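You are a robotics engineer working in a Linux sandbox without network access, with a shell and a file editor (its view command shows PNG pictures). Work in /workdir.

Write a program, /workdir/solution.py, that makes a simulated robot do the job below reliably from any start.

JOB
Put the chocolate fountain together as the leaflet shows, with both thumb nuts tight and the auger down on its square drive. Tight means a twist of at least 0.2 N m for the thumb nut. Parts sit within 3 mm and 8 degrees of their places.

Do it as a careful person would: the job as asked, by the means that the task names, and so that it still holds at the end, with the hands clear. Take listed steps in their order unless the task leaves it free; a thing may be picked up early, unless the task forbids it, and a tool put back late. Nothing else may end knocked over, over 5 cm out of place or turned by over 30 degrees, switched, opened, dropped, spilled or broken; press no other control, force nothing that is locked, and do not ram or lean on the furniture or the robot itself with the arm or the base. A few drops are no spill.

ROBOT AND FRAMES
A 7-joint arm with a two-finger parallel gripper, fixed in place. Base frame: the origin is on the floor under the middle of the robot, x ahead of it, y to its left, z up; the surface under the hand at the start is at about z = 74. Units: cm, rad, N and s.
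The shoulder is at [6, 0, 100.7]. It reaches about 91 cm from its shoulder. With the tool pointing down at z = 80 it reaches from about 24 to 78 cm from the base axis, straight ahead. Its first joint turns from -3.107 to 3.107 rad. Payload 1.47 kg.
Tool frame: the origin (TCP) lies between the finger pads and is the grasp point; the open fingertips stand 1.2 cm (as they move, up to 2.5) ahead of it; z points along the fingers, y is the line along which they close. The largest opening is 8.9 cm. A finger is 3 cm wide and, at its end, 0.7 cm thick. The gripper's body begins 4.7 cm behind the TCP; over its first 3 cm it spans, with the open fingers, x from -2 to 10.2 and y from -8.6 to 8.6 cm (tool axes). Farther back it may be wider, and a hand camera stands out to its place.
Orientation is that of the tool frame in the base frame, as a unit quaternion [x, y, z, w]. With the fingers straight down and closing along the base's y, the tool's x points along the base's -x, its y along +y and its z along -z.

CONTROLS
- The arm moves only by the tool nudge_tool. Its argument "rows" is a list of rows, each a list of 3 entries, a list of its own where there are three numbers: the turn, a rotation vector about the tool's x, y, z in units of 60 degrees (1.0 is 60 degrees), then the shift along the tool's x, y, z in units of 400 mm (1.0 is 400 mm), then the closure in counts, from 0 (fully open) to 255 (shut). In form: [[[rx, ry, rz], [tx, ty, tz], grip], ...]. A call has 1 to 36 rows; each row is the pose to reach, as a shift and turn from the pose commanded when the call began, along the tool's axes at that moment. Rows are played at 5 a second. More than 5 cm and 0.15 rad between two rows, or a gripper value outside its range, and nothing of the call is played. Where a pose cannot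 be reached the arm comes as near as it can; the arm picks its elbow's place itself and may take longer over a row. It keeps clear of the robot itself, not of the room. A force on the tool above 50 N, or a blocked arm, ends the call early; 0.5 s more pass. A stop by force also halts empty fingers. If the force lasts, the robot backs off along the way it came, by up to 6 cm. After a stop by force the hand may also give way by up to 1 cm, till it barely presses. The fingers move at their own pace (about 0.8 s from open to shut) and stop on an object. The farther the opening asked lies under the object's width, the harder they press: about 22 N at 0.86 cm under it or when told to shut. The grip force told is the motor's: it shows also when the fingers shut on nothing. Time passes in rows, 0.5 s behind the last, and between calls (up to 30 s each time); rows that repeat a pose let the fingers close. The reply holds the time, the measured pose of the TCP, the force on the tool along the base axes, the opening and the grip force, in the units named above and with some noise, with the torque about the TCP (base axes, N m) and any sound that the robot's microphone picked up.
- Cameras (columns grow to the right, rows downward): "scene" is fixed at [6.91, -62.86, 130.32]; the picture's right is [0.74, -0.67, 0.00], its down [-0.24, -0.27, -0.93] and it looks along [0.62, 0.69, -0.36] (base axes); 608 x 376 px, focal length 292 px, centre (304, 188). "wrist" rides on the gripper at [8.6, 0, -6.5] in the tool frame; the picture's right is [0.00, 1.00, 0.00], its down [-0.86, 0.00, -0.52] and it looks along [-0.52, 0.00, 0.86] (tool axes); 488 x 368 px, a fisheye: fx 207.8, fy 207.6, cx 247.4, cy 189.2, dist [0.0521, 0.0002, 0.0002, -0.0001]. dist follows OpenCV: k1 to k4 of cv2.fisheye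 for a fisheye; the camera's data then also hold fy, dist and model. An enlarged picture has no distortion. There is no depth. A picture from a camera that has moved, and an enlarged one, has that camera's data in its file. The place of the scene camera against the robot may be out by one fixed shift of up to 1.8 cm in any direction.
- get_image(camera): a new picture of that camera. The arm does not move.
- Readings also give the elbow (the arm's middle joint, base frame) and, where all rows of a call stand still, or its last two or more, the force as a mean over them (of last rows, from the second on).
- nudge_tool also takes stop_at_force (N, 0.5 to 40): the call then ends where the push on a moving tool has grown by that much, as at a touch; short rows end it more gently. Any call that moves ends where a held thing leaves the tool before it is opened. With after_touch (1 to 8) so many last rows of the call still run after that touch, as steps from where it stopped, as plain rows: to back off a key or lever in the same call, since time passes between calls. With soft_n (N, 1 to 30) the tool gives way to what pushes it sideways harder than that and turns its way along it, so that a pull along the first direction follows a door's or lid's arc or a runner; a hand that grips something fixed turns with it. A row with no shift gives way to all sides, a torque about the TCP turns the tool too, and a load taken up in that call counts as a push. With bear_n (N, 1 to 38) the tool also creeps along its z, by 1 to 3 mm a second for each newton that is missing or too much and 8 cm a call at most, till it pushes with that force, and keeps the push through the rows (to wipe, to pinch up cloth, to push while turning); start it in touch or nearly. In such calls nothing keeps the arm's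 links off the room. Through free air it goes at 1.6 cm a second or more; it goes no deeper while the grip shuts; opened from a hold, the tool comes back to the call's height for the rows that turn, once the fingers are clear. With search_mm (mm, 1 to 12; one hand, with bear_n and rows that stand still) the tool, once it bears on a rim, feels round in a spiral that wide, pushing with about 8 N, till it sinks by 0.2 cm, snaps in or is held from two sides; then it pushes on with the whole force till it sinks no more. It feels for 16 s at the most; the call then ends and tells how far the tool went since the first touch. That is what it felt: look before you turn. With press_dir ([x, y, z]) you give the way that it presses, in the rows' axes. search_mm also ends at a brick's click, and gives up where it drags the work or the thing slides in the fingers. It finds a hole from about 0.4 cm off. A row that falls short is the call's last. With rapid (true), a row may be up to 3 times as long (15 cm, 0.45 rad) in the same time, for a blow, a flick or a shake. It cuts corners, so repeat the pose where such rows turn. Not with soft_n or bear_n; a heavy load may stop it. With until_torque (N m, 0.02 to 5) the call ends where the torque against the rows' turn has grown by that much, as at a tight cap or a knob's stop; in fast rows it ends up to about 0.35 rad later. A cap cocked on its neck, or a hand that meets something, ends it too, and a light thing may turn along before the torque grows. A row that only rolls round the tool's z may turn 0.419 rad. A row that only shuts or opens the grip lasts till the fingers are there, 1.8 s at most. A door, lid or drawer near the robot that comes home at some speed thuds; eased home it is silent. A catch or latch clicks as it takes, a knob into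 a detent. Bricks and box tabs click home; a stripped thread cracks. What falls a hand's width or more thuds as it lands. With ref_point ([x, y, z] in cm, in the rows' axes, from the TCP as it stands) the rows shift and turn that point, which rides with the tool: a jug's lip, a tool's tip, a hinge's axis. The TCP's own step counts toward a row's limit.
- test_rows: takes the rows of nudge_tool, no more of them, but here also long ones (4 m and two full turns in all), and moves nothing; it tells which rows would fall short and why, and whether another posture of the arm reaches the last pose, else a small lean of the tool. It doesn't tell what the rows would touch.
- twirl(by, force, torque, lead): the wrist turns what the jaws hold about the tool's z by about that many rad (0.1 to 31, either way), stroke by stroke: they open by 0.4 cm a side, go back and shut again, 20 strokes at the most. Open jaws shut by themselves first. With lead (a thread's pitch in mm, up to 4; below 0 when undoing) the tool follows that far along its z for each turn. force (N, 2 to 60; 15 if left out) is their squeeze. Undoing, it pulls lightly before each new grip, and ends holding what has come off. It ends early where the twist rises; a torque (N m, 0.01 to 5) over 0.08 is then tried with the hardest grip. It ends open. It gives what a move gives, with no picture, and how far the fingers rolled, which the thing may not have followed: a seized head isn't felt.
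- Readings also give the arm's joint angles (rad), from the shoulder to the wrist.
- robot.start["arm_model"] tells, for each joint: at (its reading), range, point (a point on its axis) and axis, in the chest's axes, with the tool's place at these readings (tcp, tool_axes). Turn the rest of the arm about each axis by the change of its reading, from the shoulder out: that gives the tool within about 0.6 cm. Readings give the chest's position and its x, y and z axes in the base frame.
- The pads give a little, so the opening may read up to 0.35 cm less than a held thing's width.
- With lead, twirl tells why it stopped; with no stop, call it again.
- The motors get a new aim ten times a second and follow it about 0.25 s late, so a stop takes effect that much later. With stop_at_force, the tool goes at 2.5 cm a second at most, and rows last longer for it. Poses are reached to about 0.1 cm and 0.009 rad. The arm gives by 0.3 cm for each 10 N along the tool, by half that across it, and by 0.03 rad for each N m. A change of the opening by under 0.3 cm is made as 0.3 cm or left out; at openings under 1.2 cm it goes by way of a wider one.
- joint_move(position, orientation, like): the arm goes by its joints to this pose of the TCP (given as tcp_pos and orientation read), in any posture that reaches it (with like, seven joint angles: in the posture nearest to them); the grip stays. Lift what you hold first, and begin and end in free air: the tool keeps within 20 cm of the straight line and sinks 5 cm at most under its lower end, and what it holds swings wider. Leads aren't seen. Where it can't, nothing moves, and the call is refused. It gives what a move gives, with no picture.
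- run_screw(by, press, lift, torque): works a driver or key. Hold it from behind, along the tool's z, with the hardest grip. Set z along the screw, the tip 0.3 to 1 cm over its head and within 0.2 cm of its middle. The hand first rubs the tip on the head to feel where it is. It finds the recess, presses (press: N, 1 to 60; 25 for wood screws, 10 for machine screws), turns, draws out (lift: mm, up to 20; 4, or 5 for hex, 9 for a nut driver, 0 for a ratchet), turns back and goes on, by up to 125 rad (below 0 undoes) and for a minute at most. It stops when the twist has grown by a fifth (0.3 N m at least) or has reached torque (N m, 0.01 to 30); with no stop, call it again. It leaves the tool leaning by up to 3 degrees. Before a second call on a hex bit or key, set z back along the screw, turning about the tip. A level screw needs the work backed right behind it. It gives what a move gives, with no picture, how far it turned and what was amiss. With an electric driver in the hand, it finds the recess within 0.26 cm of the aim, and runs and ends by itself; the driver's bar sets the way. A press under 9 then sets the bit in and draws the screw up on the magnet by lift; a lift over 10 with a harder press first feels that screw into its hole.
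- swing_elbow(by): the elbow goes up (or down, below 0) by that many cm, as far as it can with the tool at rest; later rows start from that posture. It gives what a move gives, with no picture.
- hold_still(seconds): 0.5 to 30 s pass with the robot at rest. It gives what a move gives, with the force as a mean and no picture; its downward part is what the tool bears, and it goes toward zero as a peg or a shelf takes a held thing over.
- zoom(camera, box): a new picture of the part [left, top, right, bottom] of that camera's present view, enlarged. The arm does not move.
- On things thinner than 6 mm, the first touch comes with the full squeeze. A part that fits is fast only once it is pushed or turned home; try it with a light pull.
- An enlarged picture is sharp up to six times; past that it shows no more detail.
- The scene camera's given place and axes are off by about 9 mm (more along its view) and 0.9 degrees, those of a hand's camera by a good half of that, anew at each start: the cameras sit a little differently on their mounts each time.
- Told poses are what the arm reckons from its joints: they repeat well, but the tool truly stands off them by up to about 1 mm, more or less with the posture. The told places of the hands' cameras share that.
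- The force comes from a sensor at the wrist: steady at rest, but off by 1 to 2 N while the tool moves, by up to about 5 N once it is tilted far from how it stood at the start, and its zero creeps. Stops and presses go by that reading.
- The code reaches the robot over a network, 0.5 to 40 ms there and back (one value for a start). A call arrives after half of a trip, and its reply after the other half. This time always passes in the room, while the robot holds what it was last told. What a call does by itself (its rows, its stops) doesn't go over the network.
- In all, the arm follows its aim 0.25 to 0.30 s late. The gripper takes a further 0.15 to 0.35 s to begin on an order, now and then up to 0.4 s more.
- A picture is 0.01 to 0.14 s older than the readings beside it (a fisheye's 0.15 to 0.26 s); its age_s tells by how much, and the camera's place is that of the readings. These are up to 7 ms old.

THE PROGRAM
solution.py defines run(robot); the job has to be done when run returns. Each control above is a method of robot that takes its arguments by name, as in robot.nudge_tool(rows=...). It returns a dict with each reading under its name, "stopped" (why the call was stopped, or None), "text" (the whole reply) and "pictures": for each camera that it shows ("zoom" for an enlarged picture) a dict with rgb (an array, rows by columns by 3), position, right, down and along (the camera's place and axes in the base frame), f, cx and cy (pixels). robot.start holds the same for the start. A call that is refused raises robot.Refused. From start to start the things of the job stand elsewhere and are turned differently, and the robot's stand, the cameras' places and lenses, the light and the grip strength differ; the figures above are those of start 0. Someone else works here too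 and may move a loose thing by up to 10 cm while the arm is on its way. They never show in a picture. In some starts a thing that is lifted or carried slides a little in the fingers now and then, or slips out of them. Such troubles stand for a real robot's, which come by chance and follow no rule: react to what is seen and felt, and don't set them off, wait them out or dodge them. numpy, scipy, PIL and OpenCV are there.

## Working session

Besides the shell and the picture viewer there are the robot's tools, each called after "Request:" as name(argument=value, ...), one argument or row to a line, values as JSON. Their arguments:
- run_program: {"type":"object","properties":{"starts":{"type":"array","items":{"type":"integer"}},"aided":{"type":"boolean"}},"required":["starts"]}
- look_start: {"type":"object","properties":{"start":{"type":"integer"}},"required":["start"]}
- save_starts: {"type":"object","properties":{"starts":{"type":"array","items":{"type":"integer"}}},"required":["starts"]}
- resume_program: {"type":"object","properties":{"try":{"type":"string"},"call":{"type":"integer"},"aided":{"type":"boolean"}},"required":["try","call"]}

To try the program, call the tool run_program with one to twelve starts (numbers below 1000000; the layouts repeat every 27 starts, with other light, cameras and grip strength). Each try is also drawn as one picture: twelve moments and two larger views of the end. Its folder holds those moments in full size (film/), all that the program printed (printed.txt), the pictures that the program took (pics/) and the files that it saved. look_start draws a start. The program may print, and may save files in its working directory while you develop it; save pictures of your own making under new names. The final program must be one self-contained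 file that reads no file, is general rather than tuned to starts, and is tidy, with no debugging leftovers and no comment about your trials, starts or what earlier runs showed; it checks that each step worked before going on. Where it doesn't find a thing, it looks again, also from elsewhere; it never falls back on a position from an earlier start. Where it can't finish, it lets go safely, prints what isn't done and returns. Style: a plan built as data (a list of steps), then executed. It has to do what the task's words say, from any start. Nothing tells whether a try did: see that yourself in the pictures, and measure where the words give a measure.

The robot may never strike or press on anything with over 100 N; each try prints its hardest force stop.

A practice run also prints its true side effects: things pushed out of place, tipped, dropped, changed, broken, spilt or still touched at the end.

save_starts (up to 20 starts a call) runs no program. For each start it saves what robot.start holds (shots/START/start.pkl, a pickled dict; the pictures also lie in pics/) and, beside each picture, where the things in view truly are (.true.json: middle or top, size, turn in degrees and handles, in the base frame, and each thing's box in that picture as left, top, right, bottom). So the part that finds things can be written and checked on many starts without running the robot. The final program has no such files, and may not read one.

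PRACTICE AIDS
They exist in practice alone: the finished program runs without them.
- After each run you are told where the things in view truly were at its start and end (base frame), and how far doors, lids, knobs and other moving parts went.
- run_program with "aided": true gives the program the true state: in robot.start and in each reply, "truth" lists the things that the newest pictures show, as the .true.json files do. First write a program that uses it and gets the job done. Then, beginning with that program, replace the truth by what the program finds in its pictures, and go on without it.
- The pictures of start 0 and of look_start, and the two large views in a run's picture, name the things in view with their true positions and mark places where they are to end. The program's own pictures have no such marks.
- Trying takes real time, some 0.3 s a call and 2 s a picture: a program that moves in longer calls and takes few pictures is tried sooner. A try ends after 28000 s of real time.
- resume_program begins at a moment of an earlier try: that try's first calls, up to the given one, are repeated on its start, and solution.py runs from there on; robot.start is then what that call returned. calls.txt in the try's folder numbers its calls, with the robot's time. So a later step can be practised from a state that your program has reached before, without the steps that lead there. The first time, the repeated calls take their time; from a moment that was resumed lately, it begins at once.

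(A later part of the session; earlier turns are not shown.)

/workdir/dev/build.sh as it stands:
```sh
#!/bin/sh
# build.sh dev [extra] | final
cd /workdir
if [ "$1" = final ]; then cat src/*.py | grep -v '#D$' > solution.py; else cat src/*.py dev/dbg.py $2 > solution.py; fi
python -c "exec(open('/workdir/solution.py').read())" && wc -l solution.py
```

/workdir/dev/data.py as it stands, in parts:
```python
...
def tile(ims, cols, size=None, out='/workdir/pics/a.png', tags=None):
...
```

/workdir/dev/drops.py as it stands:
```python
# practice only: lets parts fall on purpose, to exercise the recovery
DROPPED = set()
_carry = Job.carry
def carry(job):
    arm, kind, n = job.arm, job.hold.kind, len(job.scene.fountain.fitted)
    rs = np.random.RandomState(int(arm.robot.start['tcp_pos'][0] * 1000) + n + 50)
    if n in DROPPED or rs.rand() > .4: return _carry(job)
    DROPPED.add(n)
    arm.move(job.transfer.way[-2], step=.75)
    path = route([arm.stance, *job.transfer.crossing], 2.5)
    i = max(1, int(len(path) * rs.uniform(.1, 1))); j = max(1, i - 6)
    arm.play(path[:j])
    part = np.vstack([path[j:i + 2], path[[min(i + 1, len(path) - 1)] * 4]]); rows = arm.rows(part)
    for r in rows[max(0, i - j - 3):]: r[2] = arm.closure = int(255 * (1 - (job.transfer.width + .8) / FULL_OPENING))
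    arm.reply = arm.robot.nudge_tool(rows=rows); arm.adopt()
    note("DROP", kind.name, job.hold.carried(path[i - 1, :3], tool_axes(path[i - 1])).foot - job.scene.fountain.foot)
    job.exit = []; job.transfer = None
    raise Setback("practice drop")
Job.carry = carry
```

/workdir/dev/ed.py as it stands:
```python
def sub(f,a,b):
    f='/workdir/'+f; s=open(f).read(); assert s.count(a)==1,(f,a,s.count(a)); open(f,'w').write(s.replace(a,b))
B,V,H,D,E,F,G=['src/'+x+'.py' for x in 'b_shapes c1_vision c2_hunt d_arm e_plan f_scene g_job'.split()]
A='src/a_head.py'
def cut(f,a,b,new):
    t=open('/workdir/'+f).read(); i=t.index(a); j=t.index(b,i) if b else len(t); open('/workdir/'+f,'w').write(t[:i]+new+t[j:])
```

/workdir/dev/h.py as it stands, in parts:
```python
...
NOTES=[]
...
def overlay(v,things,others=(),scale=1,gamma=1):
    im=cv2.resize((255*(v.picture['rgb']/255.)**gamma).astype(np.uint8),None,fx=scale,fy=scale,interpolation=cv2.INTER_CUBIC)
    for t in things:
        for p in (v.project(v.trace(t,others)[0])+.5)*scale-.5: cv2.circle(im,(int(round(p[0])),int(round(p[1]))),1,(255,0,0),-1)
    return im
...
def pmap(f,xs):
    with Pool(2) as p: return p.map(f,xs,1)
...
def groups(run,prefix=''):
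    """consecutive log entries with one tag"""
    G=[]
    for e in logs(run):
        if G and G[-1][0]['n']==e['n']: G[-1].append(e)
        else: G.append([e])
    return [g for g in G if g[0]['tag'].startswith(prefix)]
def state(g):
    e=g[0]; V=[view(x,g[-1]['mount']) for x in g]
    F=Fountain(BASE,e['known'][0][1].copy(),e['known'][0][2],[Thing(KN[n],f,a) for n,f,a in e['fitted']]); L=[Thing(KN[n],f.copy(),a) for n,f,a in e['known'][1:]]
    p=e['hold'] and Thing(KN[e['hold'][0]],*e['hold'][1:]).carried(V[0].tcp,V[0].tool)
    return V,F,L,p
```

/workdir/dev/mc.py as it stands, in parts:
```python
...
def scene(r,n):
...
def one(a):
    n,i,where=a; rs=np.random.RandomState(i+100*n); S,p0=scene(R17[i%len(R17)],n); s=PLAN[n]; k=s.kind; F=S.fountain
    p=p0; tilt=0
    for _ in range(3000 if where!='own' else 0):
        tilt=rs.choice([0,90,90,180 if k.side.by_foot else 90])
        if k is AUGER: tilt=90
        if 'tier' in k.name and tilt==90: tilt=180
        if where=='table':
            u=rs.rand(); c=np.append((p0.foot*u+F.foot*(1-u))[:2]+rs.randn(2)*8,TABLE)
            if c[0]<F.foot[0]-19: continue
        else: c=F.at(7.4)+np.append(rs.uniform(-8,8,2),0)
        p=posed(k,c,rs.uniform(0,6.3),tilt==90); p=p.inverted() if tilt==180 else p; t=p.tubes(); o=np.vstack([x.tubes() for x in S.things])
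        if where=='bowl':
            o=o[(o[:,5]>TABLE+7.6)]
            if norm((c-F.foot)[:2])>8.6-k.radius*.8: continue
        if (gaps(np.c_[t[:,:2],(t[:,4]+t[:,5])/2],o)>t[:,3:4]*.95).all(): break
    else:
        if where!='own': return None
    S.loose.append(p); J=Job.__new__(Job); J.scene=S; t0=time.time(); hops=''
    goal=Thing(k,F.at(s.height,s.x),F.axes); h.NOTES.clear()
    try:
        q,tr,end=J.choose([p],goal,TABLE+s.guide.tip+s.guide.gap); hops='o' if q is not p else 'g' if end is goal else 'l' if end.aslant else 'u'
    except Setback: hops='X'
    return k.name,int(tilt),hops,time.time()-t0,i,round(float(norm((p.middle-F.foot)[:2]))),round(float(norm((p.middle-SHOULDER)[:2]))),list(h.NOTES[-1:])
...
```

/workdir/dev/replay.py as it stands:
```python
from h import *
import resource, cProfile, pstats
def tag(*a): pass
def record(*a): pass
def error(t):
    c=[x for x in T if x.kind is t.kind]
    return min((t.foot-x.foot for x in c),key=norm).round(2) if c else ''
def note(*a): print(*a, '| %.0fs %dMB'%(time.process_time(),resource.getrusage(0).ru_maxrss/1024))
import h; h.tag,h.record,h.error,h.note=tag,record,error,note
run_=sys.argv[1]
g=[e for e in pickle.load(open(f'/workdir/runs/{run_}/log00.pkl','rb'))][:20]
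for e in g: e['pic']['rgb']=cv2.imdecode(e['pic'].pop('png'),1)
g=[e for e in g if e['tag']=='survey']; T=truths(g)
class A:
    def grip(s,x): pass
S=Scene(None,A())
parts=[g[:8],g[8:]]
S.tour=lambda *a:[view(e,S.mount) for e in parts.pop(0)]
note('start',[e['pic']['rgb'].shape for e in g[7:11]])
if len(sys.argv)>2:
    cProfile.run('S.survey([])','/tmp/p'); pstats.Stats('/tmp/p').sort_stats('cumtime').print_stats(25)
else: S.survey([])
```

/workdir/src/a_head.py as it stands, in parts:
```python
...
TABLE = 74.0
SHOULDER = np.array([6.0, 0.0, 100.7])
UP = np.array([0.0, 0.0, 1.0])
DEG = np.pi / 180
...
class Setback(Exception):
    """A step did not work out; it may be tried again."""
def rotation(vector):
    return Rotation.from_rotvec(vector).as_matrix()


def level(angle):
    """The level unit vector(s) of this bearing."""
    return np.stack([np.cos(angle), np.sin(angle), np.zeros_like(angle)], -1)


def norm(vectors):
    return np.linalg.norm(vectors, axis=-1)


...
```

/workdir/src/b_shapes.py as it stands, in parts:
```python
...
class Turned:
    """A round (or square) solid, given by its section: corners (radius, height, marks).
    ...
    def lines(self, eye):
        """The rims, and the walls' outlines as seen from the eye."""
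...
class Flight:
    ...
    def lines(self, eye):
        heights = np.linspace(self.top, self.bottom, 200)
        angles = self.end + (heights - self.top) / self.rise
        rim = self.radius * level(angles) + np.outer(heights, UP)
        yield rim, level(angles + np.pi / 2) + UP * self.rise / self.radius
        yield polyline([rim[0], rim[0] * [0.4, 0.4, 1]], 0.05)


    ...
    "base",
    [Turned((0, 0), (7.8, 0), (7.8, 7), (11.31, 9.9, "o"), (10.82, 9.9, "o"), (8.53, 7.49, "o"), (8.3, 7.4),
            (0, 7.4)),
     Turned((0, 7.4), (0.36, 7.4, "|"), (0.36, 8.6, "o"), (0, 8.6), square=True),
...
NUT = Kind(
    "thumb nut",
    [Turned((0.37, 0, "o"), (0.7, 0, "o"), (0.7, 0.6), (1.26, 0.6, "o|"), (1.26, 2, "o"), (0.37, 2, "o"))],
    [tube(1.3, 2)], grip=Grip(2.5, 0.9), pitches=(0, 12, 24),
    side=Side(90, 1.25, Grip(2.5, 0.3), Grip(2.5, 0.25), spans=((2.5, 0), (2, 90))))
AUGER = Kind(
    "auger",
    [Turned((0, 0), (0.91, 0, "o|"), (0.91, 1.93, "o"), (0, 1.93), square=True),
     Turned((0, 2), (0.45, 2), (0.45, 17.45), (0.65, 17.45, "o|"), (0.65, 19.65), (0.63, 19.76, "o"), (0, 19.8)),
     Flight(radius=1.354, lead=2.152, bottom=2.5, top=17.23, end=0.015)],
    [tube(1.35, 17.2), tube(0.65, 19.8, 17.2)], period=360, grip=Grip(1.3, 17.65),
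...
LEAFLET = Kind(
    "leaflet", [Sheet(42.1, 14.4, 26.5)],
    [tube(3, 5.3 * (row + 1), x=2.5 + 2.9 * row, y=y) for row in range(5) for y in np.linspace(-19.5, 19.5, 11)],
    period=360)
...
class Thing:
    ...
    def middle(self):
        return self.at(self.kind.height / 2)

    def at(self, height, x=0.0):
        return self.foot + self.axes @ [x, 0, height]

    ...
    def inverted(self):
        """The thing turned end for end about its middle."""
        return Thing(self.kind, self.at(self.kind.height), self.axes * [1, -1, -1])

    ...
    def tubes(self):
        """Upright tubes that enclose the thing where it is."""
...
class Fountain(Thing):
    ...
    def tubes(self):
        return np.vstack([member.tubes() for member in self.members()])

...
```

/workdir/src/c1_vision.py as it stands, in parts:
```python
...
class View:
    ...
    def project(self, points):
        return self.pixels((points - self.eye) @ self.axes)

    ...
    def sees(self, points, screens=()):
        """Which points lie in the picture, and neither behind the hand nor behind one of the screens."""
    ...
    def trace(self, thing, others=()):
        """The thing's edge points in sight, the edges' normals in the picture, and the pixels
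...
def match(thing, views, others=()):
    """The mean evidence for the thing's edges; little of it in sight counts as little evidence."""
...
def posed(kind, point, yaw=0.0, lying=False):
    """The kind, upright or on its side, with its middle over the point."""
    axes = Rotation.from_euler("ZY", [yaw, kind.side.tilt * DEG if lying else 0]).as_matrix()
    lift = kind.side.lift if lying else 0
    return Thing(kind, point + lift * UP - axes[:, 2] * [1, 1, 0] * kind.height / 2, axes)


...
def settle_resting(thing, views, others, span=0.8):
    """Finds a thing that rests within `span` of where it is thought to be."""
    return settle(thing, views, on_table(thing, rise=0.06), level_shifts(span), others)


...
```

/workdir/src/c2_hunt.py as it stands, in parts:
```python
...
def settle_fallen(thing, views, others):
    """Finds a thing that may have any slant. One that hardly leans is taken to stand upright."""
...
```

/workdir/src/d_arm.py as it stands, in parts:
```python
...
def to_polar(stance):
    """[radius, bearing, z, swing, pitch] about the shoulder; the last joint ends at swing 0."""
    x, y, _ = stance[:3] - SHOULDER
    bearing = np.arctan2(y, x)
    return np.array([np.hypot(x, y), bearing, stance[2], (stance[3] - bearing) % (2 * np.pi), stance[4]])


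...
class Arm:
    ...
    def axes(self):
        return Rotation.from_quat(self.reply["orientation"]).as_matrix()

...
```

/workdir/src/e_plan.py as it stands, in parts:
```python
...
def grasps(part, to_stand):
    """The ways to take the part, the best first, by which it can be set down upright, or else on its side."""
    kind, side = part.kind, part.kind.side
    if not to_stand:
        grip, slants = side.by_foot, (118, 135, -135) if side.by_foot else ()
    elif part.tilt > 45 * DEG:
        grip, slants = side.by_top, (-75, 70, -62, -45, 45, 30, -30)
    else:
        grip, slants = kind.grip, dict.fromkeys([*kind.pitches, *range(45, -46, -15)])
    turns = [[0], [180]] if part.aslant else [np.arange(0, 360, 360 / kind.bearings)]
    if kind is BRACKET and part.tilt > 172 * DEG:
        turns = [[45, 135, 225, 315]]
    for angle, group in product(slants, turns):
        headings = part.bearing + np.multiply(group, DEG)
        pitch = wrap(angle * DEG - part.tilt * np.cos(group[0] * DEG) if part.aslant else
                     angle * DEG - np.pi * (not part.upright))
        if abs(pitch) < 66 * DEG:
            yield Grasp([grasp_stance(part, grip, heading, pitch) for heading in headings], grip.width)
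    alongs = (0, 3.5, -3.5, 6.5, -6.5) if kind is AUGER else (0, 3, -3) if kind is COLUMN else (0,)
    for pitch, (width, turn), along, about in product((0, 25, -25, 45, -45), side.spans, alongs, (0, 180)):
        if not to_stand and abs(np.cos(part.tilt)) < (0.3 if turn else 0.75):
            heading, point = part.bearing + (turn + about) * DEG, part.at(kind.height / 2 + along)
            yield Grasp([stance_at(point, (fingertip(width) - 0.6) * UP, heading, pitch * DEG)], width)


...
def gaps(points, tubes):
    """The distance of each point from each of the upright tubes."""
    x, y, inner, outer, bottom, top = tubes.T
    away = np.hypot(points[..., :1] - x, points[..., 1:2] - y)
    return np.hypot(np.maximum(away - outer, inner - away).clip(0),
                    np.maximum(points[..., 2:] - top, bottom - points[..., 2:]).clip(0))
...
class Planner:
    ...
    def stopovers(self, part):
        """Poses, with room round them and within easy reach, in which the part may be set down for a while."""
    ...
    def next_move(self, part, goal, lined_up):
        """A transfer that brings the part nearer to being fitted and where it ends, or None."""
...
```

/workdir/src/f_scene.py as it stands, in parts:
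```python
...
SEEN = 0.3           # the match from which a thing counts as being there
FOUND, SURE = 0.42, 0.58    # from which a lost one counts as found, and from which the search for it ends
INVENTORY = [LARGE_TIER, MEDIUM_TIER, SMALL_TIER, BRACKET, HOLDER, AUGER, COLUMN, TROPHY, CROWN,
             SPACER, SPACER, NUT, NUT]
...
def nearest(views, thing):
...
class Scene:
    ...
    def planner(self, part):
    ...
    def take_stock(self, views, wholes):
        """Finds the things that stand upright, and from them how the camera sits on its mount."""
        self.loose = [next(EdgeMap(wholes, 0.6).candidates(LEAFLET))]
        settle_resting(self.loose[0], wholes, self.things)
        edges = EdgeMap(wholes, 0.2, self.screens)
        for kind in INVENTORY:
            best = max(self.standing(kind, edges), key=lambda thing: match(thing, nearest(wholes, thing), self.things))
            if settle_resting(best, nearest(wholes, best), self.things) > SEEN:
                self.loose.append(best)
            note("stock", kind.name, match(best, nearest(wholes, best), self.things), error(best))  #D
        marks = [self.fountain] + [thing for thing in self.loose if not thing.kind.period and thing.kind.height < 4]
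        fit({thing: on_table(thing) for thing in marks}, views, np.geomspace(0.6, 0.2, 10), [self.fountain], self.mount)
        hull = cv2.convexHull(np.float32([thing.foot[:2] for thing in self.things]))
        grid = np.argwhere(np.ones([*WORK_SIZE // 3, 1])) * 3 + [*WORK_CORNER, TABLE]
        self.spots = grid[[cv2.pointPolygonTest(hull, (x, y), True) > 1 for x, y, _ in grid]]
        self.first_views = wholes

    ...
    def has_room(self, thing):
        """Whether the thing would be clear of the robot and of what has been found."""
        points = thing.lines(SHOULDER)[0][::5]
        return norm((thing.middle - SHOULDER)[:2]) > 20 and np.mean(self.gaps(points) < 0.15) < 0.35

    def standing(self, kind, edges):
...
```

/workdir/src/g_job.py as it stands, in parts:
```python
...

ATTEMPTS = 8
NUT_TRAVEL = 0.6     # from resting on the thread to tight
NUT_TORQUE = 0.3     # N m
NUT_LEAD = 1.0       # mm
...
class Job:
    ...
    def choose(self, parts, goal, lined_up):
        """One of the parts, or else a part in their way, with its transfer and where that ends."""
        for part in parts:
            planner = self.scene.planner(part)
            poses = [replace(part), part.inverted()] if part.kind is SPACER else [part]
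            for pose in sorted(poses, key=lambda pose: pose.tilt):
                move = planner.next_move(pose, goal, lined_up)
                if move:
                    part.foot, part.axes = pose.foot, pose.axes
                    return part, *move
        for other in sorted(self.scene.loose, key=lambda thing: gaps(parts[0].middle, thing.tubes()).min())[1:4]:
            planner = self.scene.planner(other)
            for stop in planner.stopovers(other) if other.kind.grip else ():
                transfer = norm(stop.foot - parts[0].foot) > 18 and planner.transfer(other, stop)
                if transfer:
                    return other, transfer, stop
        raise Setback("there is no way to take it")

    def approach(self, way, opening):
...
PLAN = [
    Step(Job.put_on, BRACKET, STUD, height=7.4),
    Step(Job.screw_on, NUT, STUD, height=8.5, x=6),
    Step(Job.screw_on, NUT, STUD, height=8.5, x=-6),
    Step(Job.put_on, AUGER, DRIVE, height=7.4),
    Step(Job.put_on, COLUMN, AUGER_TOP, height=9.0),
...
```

```bash
cd /workdir/runs; grep -n -E "SETBACK|examined|found|STOP|set down|hover (thumb|spacer)" 019_start12/notes.txt | cut -c1-170 | head -50; grep -h cpu 019*/notes.txt
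```

```text
30:hover thumb nut 0.69 [ 0.09 -0.22 -0.12] y-0.0 t0
32:SETBACK thumb nut the fingers did not close on it 203.40
33:examined [33.95 43.9  75.06] [(0, 0.77), (0, 0.76), (0, 0.67), (11, 0.63), (19, 0.52)]
34:found thumb nut 0.77 0 [ 0.05 -0.1   0.06] y0.0 t0
37:hover thumb nut 0.71 [ 0.15 -0.15 -0.01] y0.0 t0
53:SETBACK thumb nut it is not where it was thought to be 721.90
54:examined [37.39 56.82 75.53] [(6, 0.36), (26, 0.32), (18, 0.32), (35, 0.32), (5, 0.32)]
55:examined [53.58 24.02 75.24] [(15, 0.34), (17, 0.31), (4, 0.26), (43, 0.24), (22, 0.24)]
56:examined [20.83 57.56 75.4 ] [(158, 0.17), (113, 0.16), (163, 0.16), (112, 0.15), (67, 0.14)]
57:examined [37.68 20.55 84.57] [(34, 0.18), (57, 0.16), (56, 0.15), (48, 0.14), (34, 0.13)]
58:found small tier 0.36 6 [13.31 59.96 -1.42] y0.0 t0
61:hover thumb nut 0.29 [ 8.82 -0.57  0.08] y-0.0 t0
62:SETBACK thumb nut it is not where it was thought to be 892.10
63:examined [36.4  56.82 75.59] [(13, 0.35), (8, 0.32), (26, 0.31), (25, 0.3), (21, 0.3)]
64:examined [38.2  22.28 85.6 ] [(170, 0.19), (49, 0.18), (48, 0.18), (52, 0.16), (65, 0.14)]
65:examined [51.42 -8.93 76.43] [(120, 0.03), (114, 0.02), (65, 0.02), (85, 0.02), (97, 0.02)]
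66:found small tier 0.35 13 [13.24 59.63 -2.03] y0.0 t0
67:examined [36.96 56.52 74.91] [(30, 0.38), (31, 0.35), (25, 0.35), (26, 0.34), (34, 0.34)]
68:examined [23.   45.18 75.11] [(112, 0.23), (73, 0.23), (38, 0.22), (106, 0.2), (76, 0.19)]
69:examined [36.98 28.48 83.97] [(91, 0.18), (74, 0.17), (52, 0.15), (82, 0.14), (84, 0.14)]
70:found thumb nut 0.38 30 [ 8.37 -0.06 -0.5 ] y0.0 t0
72:SETBACK thumb nut it is nowhere to be seen 1079.20
73:examined [36.39 56.58 75.58] [(16, 0.34), (10, 0.32), (26, 0.3), (28, 0.3), (22, 0.3)]
74:examined [39.32 16.62 83.98] [(158, 0.15), (64, 0.15), (46, 0.15), (113, 0.14), (168, 0.14)]
75:examined [39.18 20.54 83.91] [(121, 0.19), (147, 0.19), (145, 0.16), (140, 0.14), (160, 0.09)]
76:examined [51.65 -8.2  76.6 ] [(132, 0.03), (129, 0.02), (112, 0.02), (120, 0.02), (140, 0.02)]
77:found small tier 0.34 16 [13.36 59.82 -1.57] y0.0 t0
78:examined [36.97 56.52 74.88] [(30, 0.38), (28, 0.36), (53, 0.35), (31, 0.35), (27, 0.35)]
79:examined [22.8  45.01 75.01] [(90, 0.23), (48, 0.23), (43, 0.23), (105, 0.22), (83, 0.2)]
80:examined [37.04 28.64 83.17] [(90, 0.2), (101, 0.13), (71, 0.11), (9, 0.09), (108, 0.09)]
81:found thumb nut 0.38 30 [ 8.35 -0.04 -0.49] y-0.0 t0
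83:SETBACK thumb nut it is nowhere to be seen 1282.90
84:examined [36.41 56.82 75.54] [(4, 0.35), (17, 0.34), (7, 0.33), (5, 0.32), (38, 0.32)]
85:examined [20.8  57.58 75.34] [(112, 0.19), (163, 0.17), (112, 0.16), (149, 0.16), (68, 0.14)]
86:examined [51.69 -7.91 76.21] [(115, 0.03), (107, 0.02), (113, 0.02), (98, 0.02), (91, 0.02)]
87:found small tier 0.35 4 [13.41 59.97 -1.64] y-0.0 t0
88:examined [36.96 56.49 74.85] [(11, 0.4), (45, 0.37), (42, 0.36), (32, 0.34), (0, 0.34)]
89:examined [22.57 44.6  75.08] [(104, 0.25), (144, 0.22), (33, 0.21), (36, 0.2), (21, 0.2)]
90:examined [37.07 28.62 83.19] [(87, 0.27), (105, 0.14), (106, 0.14), (96, 0.13), (153, 0.11)]
91:found thumb nut 0.40 11 [ 8.77 -0.33 -0.29] y0.0 t0
93:SETBACK thumb nut it is nowhere to be seen 1471.50
94:examined [36.39 56.82 75.6 ] [(9, 0.35), (13, 0.34), (22, 0.32), (27, 0.3), (32, 0.29)]
95:examined [ 51.62 -11.12  76.7 ] [(128, 0.02), (103, 0.02), (78, 0.02), (101, 0.02), (108, 0.02)]
96:found small tier 0.35 9 [13.5  60.   -1.47] y0.0 t0
97:examined [36.41 57.19 74.85] [(164, 0.49), (160, 0.47), (0, 0.47), (165, 0.46), (158, 0.46)]
98:examined [37.65 22.57 85.36] [(22, 0.23)]
99:examined [ 49.78 -49.75  74.77] [(170, 0.19), (40, 0.18), (14, 0.18), (165, 0.18), (174, 0.17)]
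100:examined [29.02 57.17 74.81] [(34, 0.18), (42, 0.17), (35, 0.17), (45, 0.17), (136, 0.16)]
101:found spacer 0.49 164 [-16.96  32.2   -1.27] y0.0 t0
102:examined [28.27 56.86 75.06] [(0, 0.76), (0, 0.76), (0, 0.76), (0, 0.75), (10, 0.64)]
cpu 272.05 227 MB
cpu 1323.31 372 MB
cpu 1546.34 535 MB
cpu 319.14 244 MB
cpu 283.88 227 MB
cpu 356.99 262 MB
cpu 502.55 369 MB
cpu 269.63 231 MB
```

```bash
cd /workdir/runs; grep -n -E "SETBACK|found|STOP|set down|PLAN spacer|(hover|done) spacer|FITTED" 019_start12/notes.txt | awk -F: '$1>102' | cut -c1-170 | head -40; cat 01[789]*/notes.txt | grep ^stock | python -c "
import sys,re,collections
D=collections.defaultdict(list)
for l in sys.stdin:
    m=re.match(r'stock (\D+) ([-\d.]+) \[(.*)\]',l)
    if m: D[m[1]].append((float(m[2]),max(abs(float(x)) for x in m[3].split())>1))
for k,v in D.items(): print(k,[s for s,b in sorted(v) if not b][:5],'bad',[s for s,b in v if b])"
```

```text
103:found thumb nut 0.76 0 [ 0.08 -0.04  0.06] y0.0 t0
116:FITTED thumb nut [-0.08 -0.03 -0.04]
124:FITTED auger [-0.04 -0.08  0.11]
131:FITTED column [ 0.02 -0.04  0.03]
138:FITTED large tier [ 0.04 -0.01  0.06]
139:PLAN spacer fit 15.80 1.60 [54. 26. 77. 94. 45.] [38. 34. 92. 76. 45.] 0.00 [(0, 4), (0, 34), (17, 34)]
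140:hover spacer 0.73 [-0.03 -0.01  0.02] y-0.0 t0
145:done spacer 0.70 [0.02 0.02 0.04] y-0.0 t0
146:FITTED spacer [ 0.01 -0.08  0.03]
153:FITTED medium tier [0.05 0.05 0.02]
157:SETBACK spacer the fingers did not close on it 2452.10
162:found small tier 0.48 144 [14.67 21.91  9.75] y-0.0 t0
166:found crown 0.49 162 [  9.16 -50.45  -1.17] y-0.0 t0
171:set down [-0.06  0.01  0.29]
175:found crown 0.34 89 [-12.24 -12.24   0.77] y-0.0 t0
177:SETBACK spacer there is no way to take it 2880.90
181:found crown 0.33 92 [-12.17 -12.26   0.78] y-0.0 t0
183:SETBACK spacer there is no way to take it 3031.40
187:found crown 0.33 90 [-12.23 -12.25   0.73] y-0.0 t0
189:SETBACK spacer there is no way to take it 3182.50
193:found crown 0.33 89 [-12.26 -12.23   0.74] y-0.0 t0
195:SETBACK spacer there is no way to take it 3333.60
199:found crown 0.34 93 [-12.17 -12.25   0.78] y-0.0 t0
201:SETBACK spacer there is no way to take it 3488.90
205:found crown 0.33 90 [-12.27 -12.23   0.72] y-0.0 t0
207:SETBACK spacer there is no way to take it 3641.20
211:found crown 0.32 88 [-13.54 -12.21   0.85] y-0.0 t0
213:SETBACK spacer there is no way to take it 3795.90
large tier [0.71, 0.72, 0.75, 0.75, 0.75] bad []
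medium tier [0.74, 0.76, 0.76, 0.77, 0.79] bad []
small tier [0.65, 0.68, 0.69, 0.7, 0.71] bad [0.49]
bracket [0.58, 0.62, 0.62, 0.63, 0.66] bad []
auger holder [0.62, 0.63, 0.67, 0.68, 0.68] bad []
auger [0.44, 0.46, 0.46, 0.47, 0.47] bad []
column [0.64, 0.69, 0.71, 0.71, 0.74] bad []
trophy [0.67, 0.7, 0.73, 0.73, 0.73] bad []
crown [0.67, 0.71, 0.71, 0.77, 0.77] bad [0.47]
spacer [0.75, 0.75, 0.78, 0.82, 0.83] bad [0.32]
thumb nut [0.53, 0.63, 0.7, 0.71, 0.72] bad [0.42]
```

```bash
cd /workdir/dev; cat data.py | head -30; cat > w1.py <<'EOF'
from h import *
G=groups('019_start8','examine')
for g in G:
    V,F,L,p=state(g)
    c=np.mean([v.tcp for v in V],0)
    t=posed(NUT,np.array([59.7,18.7,74]))
    Z=[v for v in V if not v.fisheye]
    if Z and all(v.sees(t.middle[None])[0] for v in Z):
        print(c,[round(match(t,[v],[F]),2) for v in Z],[len(v.trace(t,[F])[0]) for v in Z],[v.eye.round() for v in Z])
        tile([overlay(v,[t],[F]) for v in Z]); break
EOF
python w1.py
```

```text
import pickle,glob,cv2,numpy as np
def logs(run):
    L=[e for f in sorted(glob.glob(f'/workdir/runs/{run}/log*.pkl')) for e in pickle.load(open(f,'rb'))]
    for e in L: e['pic']['rgb']=cv2.imdecode(e['pic']['png'],1)
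    return L
RUNS=['010_start1','010_start2']+[f'011_start{i}' for i in range(3,15)]
def tile(ims, cols, size=None, out='/workdir/pics/a.png', tags=None):
    if size: ims=[cv2.resize(i,None,fx=size/max(i.shape[:2]),fy=size/max(i.shape[:2]),interpolation=cv2.INTER_AREA) for i in ims]
    h=max(i.shape[0] for i in ims); w=max(i.shape[1] for i in ims)
    M=np.zeros((h*((len(ims)+cols-1)//cols), w*cols, 3), np.uint8)
    for k,i in enumerate(ims):
        M[k//cols*h:k//cols*h+i.shape[0], k%cols*w:k%cols*w+i.shape[1]]=i
        if tags: cv2.putText(M,str(tags[k]),(k%cols*w+2,k//cols*h+12),0,.42,(255,0,255),1)
    cv2.imwrite(out, M[...,::-1])
[ 52.03   16.137 107.98 ] [np.float64(-0.04), np.float64(0.18), np.float64(0.15), np.float64(-0.01)] [45, 51, 53, 25] [array([ 53.,   7., 114.]), array([ 74.,  11., 114.]), array([ 66.,  34., 114.]), array([ 47.,  23., 114.])]Traceback (most recent call last):
  File "/workdir/dev/w1.py", line 10, in <module>
    tile([overlay(v,[t],[F]) for v in Z]); break
    ~~~~^^^^^^^^^^^^^^^^^^^^^^^^^^^^^^^^^
TypeError: tile() missing 1 required positional argument: 'cols'
```

View /workdir/pics/a.png

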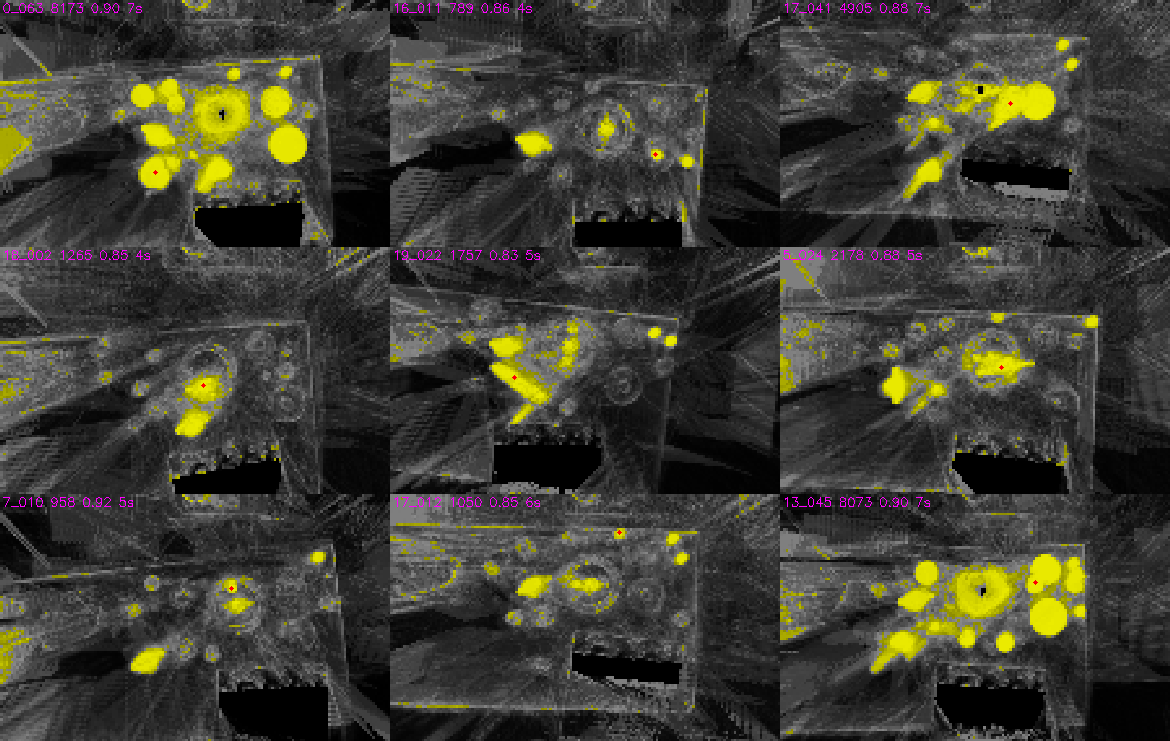

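```bash
cd /workdir/dev; cat > w1.py <<'EOF'
from h import *
G=groups('019_start8','examine')
for g in G:
    V,F,L,p=state(g)
    t=posed(NUT,np.array([59.57,18.65,74.1]))
    Z=[v for v in V if not v.fisheye]
    if Z and all(norm(v.project(t.middle)-v.size/2)<40 for v in Z):
        print([round(float(match(t,[v],[F])),2) for v in Z],[len(v.trace(t,[F])[0]) for v in Z],[v.eye.round() for v in Z])
        tile([overlay(v,[t],[F]) for v in Z],4,300); break
EOF
python w1.py
```

```text
(no output)
```

View /workdir/pics/a.png

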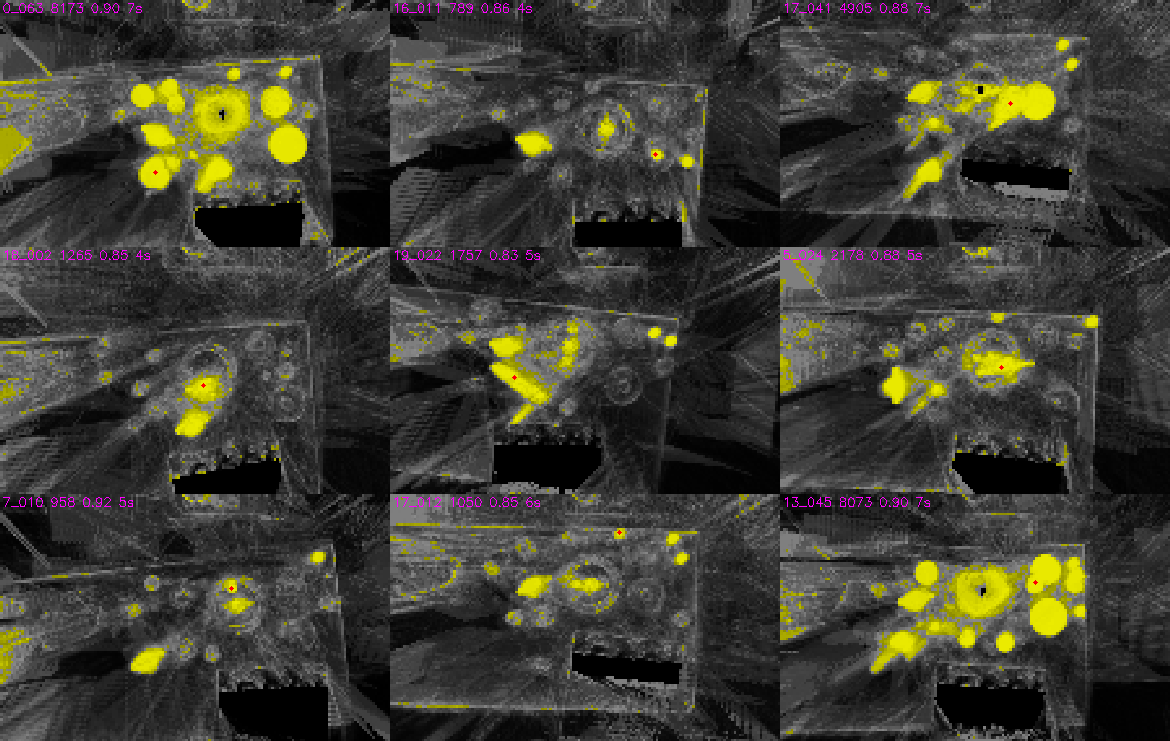

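```bash
cd /workdir/dev; python - <<'EOF'
from ed import *
sub(B,'''[Turned((0, 0), (7.8, 0), (7.8, 7), (11.31, 9.9, "o"), (10.82, 9.9, "o"), (8.53, 7.49, "o"), (8.3, 7.4),
            (0, 7.4)),''','''[Turned((0, 0), (7.8, 0), (7.8, 5.5), (11.2, 9.1), (11.31, 9.9, "o"), (10.82, 9.9, "o"), (8.53, 7.49, "o"),
            (8.3, 7.4), (0, 7.4)),''')
s=open('mc.py').read()
s=s.replace("        if where=='table':\n","        if where=='moved':\n            tilt=0; c=p0.foot+rs.uniform(4,10)*level(rs.uniform(0,6.3))\n        elif where=='table':\n")
s=s.replace("p=p.inverted() if tilt==180 else p;","p=p.inverted() if tilt==180 else p; p.axes=p.axes@rotation(np.pi/2*UP);")
open('mc.py','w').write(s)
EOF
cat > w1.py <<'EOF'
from h import *
G=groups('019_start8','examine')
for g in G:
    V,F,L,p=state(g)
    t=posed(NUT,np.array([59.57,18.65,74.1]))
    Z=[v for v in V if not v.fisheye]
    if Z and all(v.sees(t.middle[None])[0] for v in Z):
        print([round(float(match(t,[v],[F])),2) for v in Z],[len(v.trace(t,[F])[0]) for v in Z],settle_fallen(t,Z,[F]))
        tile([overlay(v,[t],[F]) for v in Z],4,300); break
import mc
S,p=mc.scene('019_start8',1); p=min([p]+S.loose,key=lambda t:norm(t.foot-[64.3,21.1,74])); p.foot=np.array([59.7,18.7,74]); S.loose=list({*S.loose,p}); s=PLAN[1]
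print(S.planner(p).next_move(p,Thing(NUT,S.fountain.at(s.height,s.x),S.fountain.axes),85.2) is not None, NOTES[-2:])
EOF
python w1.py; time python mc.py moved "(0,1,2,4,5,6,7,8,9,10)" 60
```

```text
[0.0, 0.48, 0.42, 0.0] [0, 56, 40, 0] 0.5266370631476954
False []
0 bracket {'0g': 59, '0u': 1} tmax 2 []
1 thumb nut {'0g': 58, '0u': 2} tmax 3 []
2 thumb nut {'0g': 60} tmax 1 []
4 column {'0g': 58, '0u': 2} tmax 5 []
5 large tier {'0g': 60} tmax 1 []
6 spacer {'0g': 60} tmax 1 []
7 medium tier {'0g': 60} tmax 1 []
8 spacer {'0g': 59, '0o': 1} tmax 50 []
9 small tier {'0g': 60} tmax 1 []
10 crown {'0g': 60} tmax 1 []
real	4m32.896s
user	8m1.479s
sys	0m16.646s
```

```bash
cd /workdir/dev; cat > w2.py <<'EOF'
from h import *
import mc,h
def one(a):
    i,b,r=a
    S,p=mc.scene((['019_start8']+mc.R17)[i],2); F=S.fountain; s=PLAN[2]
    if i==0: p=min([p]+S.loose,key=lambda t:norm(t.foot-[64.3,21.1,74]))
    p.foot=F.foot+r*level(to_polar(np.append(F.foot,[0,0]))[1]+b*DEG); S.loose=[t for t in S.loose if t is not p]
    if min(gaps(p.middle,t.tubes()).min() for t in S.loose)<1.4: return '.'
    m=S.planner(p).next_move(p,Thing(NUT,F.at(s.height,s.x),F.axes),85.2)
    return 'X' if m is None else str(int(abs(round(m[0].way[-1,4]/DEG))//10))
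for r in (9.9,11,12):
    print(r,[''.join(pmap(one,[(i,b,r) for b in (-135,-90,-55,-20,20,55,90,135,180)])) for i in range(4)],flush=True)
EOF
python w2.py; sed -i 's/\*range(45, -46, -15)/*range(45, -61, -15)/' ../src/e_plan.py; python w2.py
```

```text
9.9 ['44XXX444X', '44XXX444X', '4XXXXX444', '44XXXX444']
11 ['22XX22224', '222X22222', '2XXXXX222', '22XXXX222']
12 ['22X122222', '222X12222', '24XXX4222', '22XXX4222']
Still running in the background as job /tmp/bash_jobs.1000/019d6c33fb21 (pid 20834).
```

```bash
cat /tmp/bash_jobs.1000/019d6c33fb21/stdout; cd /workdir/dev; python - <<'EOF'
from h import *
import mc
for r in ['019_start8']+mc.R17:
    S,p=mc.scene(r,0); F=S.fountain; L=[t for t in S.loose if t.kind is LEAFLET][0]
    print(r[4:],to_polar(np.append(F.foot,[0,0]))[0].round(),round((L.foot-F.foot)@L.axes[:,0]),end='; ')
EOF
```

```text
9.9 ['44XXX444X', '44XXX444X', '4XXXXX444', '44XXXX444']
11 ['22XX22224', '222X22222', '2XXXXX222', '22XXXX222']
12 ['22X122222', '222X12222', '24XXX4222', '22XXX4222']
9.9 ['64XXX466X', '66XXX446X', '6XXXXX666', '66XXXX466']
11 ['22XX22226', '222X22222', '2XXXXX222', '22XXXX222']
12 ['22X122222', '222X12222', '26XXX4222', '226XX6222']
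start8 47.0 25; start0 48.0 28; start1 59.0 20; start2 61.0 17; start4 47.0 32; start5 47.0 29; start7 48.0 25; start13 40.0 29; start15 50.0 30; start3 58.0 21; start10 39.0 24; start12 39.0 28; start16 54.0 27; start17 38.0 19; start18 52.0 29; start19 41.0 30; 
```

View /workdir/pics/a.png

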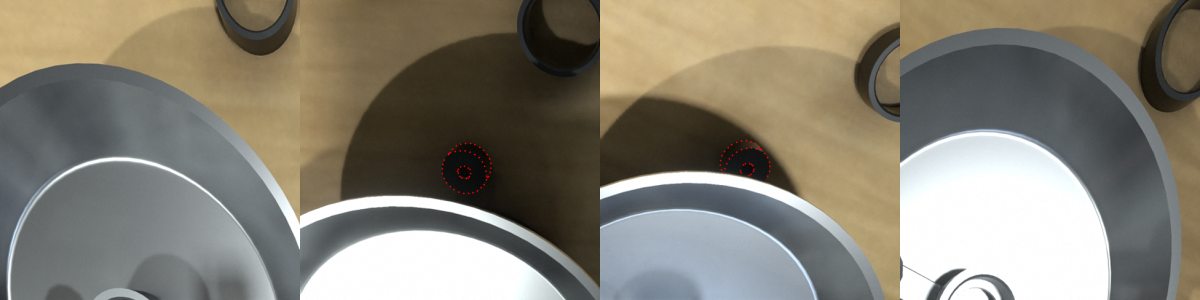

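```bash
cd /workdir/dev; sed -i 's/\*range(45, -61, -15)/*range(45, -46, -15)/' ../src/e_plan.py; python - <<'EOF'
from ed import *
sub(F,'''FOUND, SURE = 0.42, 0.58    # from which a lost one counts as found, and from which the search for it ends
''','''FOUND = 0.5          # from which one that is searched for counts as found
SURE = 0.58          # from which the search for it ends
''')
sub(F,'''            if settle_resting(best, nearest(wholes, best), self.things) > SEEN:''','''            if settle_resting(best, nearest(wholes, best), self.things) > (SEEN if kind is AUGER else FOUND):''')
sub(F,'''        """Whether the thing would be clear of the robot and of what has been found."""
        points = thing.lines(SHOULDER)[0][::5]
        return norm((thing.middle - SHOULDER)[:2]) > 20 and np.mean(self.gaps(points) < 0.15) < 0.35
''','''        """Whether the thing would be within reach, and clear of the table and of what has been found."""
        points = thing.lines(SHOULDER)[0][::5]
        return (13 < norm((thing.middle - SHOULDER)[:2]) < 88 and points[:, 2].min() > TABLE - 0.8
                and np.mean(self.gaps(points) < 0.15) < 0.35)
''')
sub(G,'''        for other in sorted(self.scene.loose, key=lambda thing: gaps(parts[0].middle, thing.tubes()).min())[1:4]:
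            planner = self.scene.planner(other)
            for stop in planner.stopovers(other) if other.kind.grip else ():
                transfer = norm(stop.foot - parts[0].foot) > 18 and planner.transfer(other, stop)
                if transfer:
                    return other, transfer, stop
        raise Setback("there is no way to take it")
''','''        return self.make_room(parts[0])

    def make_room(self, part):
        """The nearest other part that can be taken out of this one's way, with its transfer and where that ends."""
        def distance(thing):
            return gaps(np.array([part.foot, part.middle, part.at(part.kind.height)]), thing.tubes()).min()

        for other in sorted(self.scene.loose, key=distance):
            if other is not part and other.kind.grip and distance(other) < ELBOW_ROOM:
                planner = self.scene.planner(other)
                for stop in planner.stopovers(other):
                    transfer = distance(stop) > ELBOW_ROOM + 1 and planner.transfer(other, stop)
                    if transfer:
                        return other, transfer, stop
        raise Setback("there is no way to take it")
''')
sub(G,'''ATTEMPTS = 8
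''','''ATTEMPTS = 8
ELBOW_ROOM = 12      # other parts are moved so far away from one that cannot be taken
''')
EOF
python replay.py 019_start12 2>&1 | cut -c1-70 | tail -15; cd ..; dev/build.sh dev dev/drops.py
```

```text
start [(368, 488, 3), (368, 488, 3), (488, 488, 3), (368, 488, 3)] | 0
stock large tier 0.7154470407288801 [ 0.05 -0.03 -0.19] | 26s 209MB
stock medium tier 0.7567308816387724 [ 0.05  0.04 -0.17] | 27s 209MB
stock small tier 0.5870328918763613 [-0.1   0.12  0.05] | 27s 209MB
stock bracket 0.6324891804461599 [-0.02  0.02 -0.15] | 32s 209MB
stock auger holder 0.6034417201316089 [-0.03  0.03  0.  ] | 33s 209MB
stock auger 0.43848332801657197 [-0.1  -0.01  0.01] | 42s 209MB
stock column 0.6178656710622938 [-0.07 -0.01 -0.14] | 43s 209MB
stock trophy 0.6734855622956881 [ 0.04  0.01 -0.03] | 44s 209MB
stock crown 0.6958787005607293 [ 0.15  0.01 -0.06] | 45s 213MB
stock spacer 0.7886806786738098 [ 0.06 -0.05 -0.02] | 45s 213MB
stock spacer 0.7497042114123208 [ 0.06 -0.   -0.03] | 46s 213MB
stock thumb nut 0.751415259053855 [ 0.12 -0.06 -0.06] | 47s 213MB
stock thumb nut 0.6764078203960293 [ 0.15 -0.06 -0.02] | 47s 213MB
SURVEY [-0.262  0.185  0.847  0.431  0.32   0.609] 14 base [-0.03  0.0
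1834 solution.py
```

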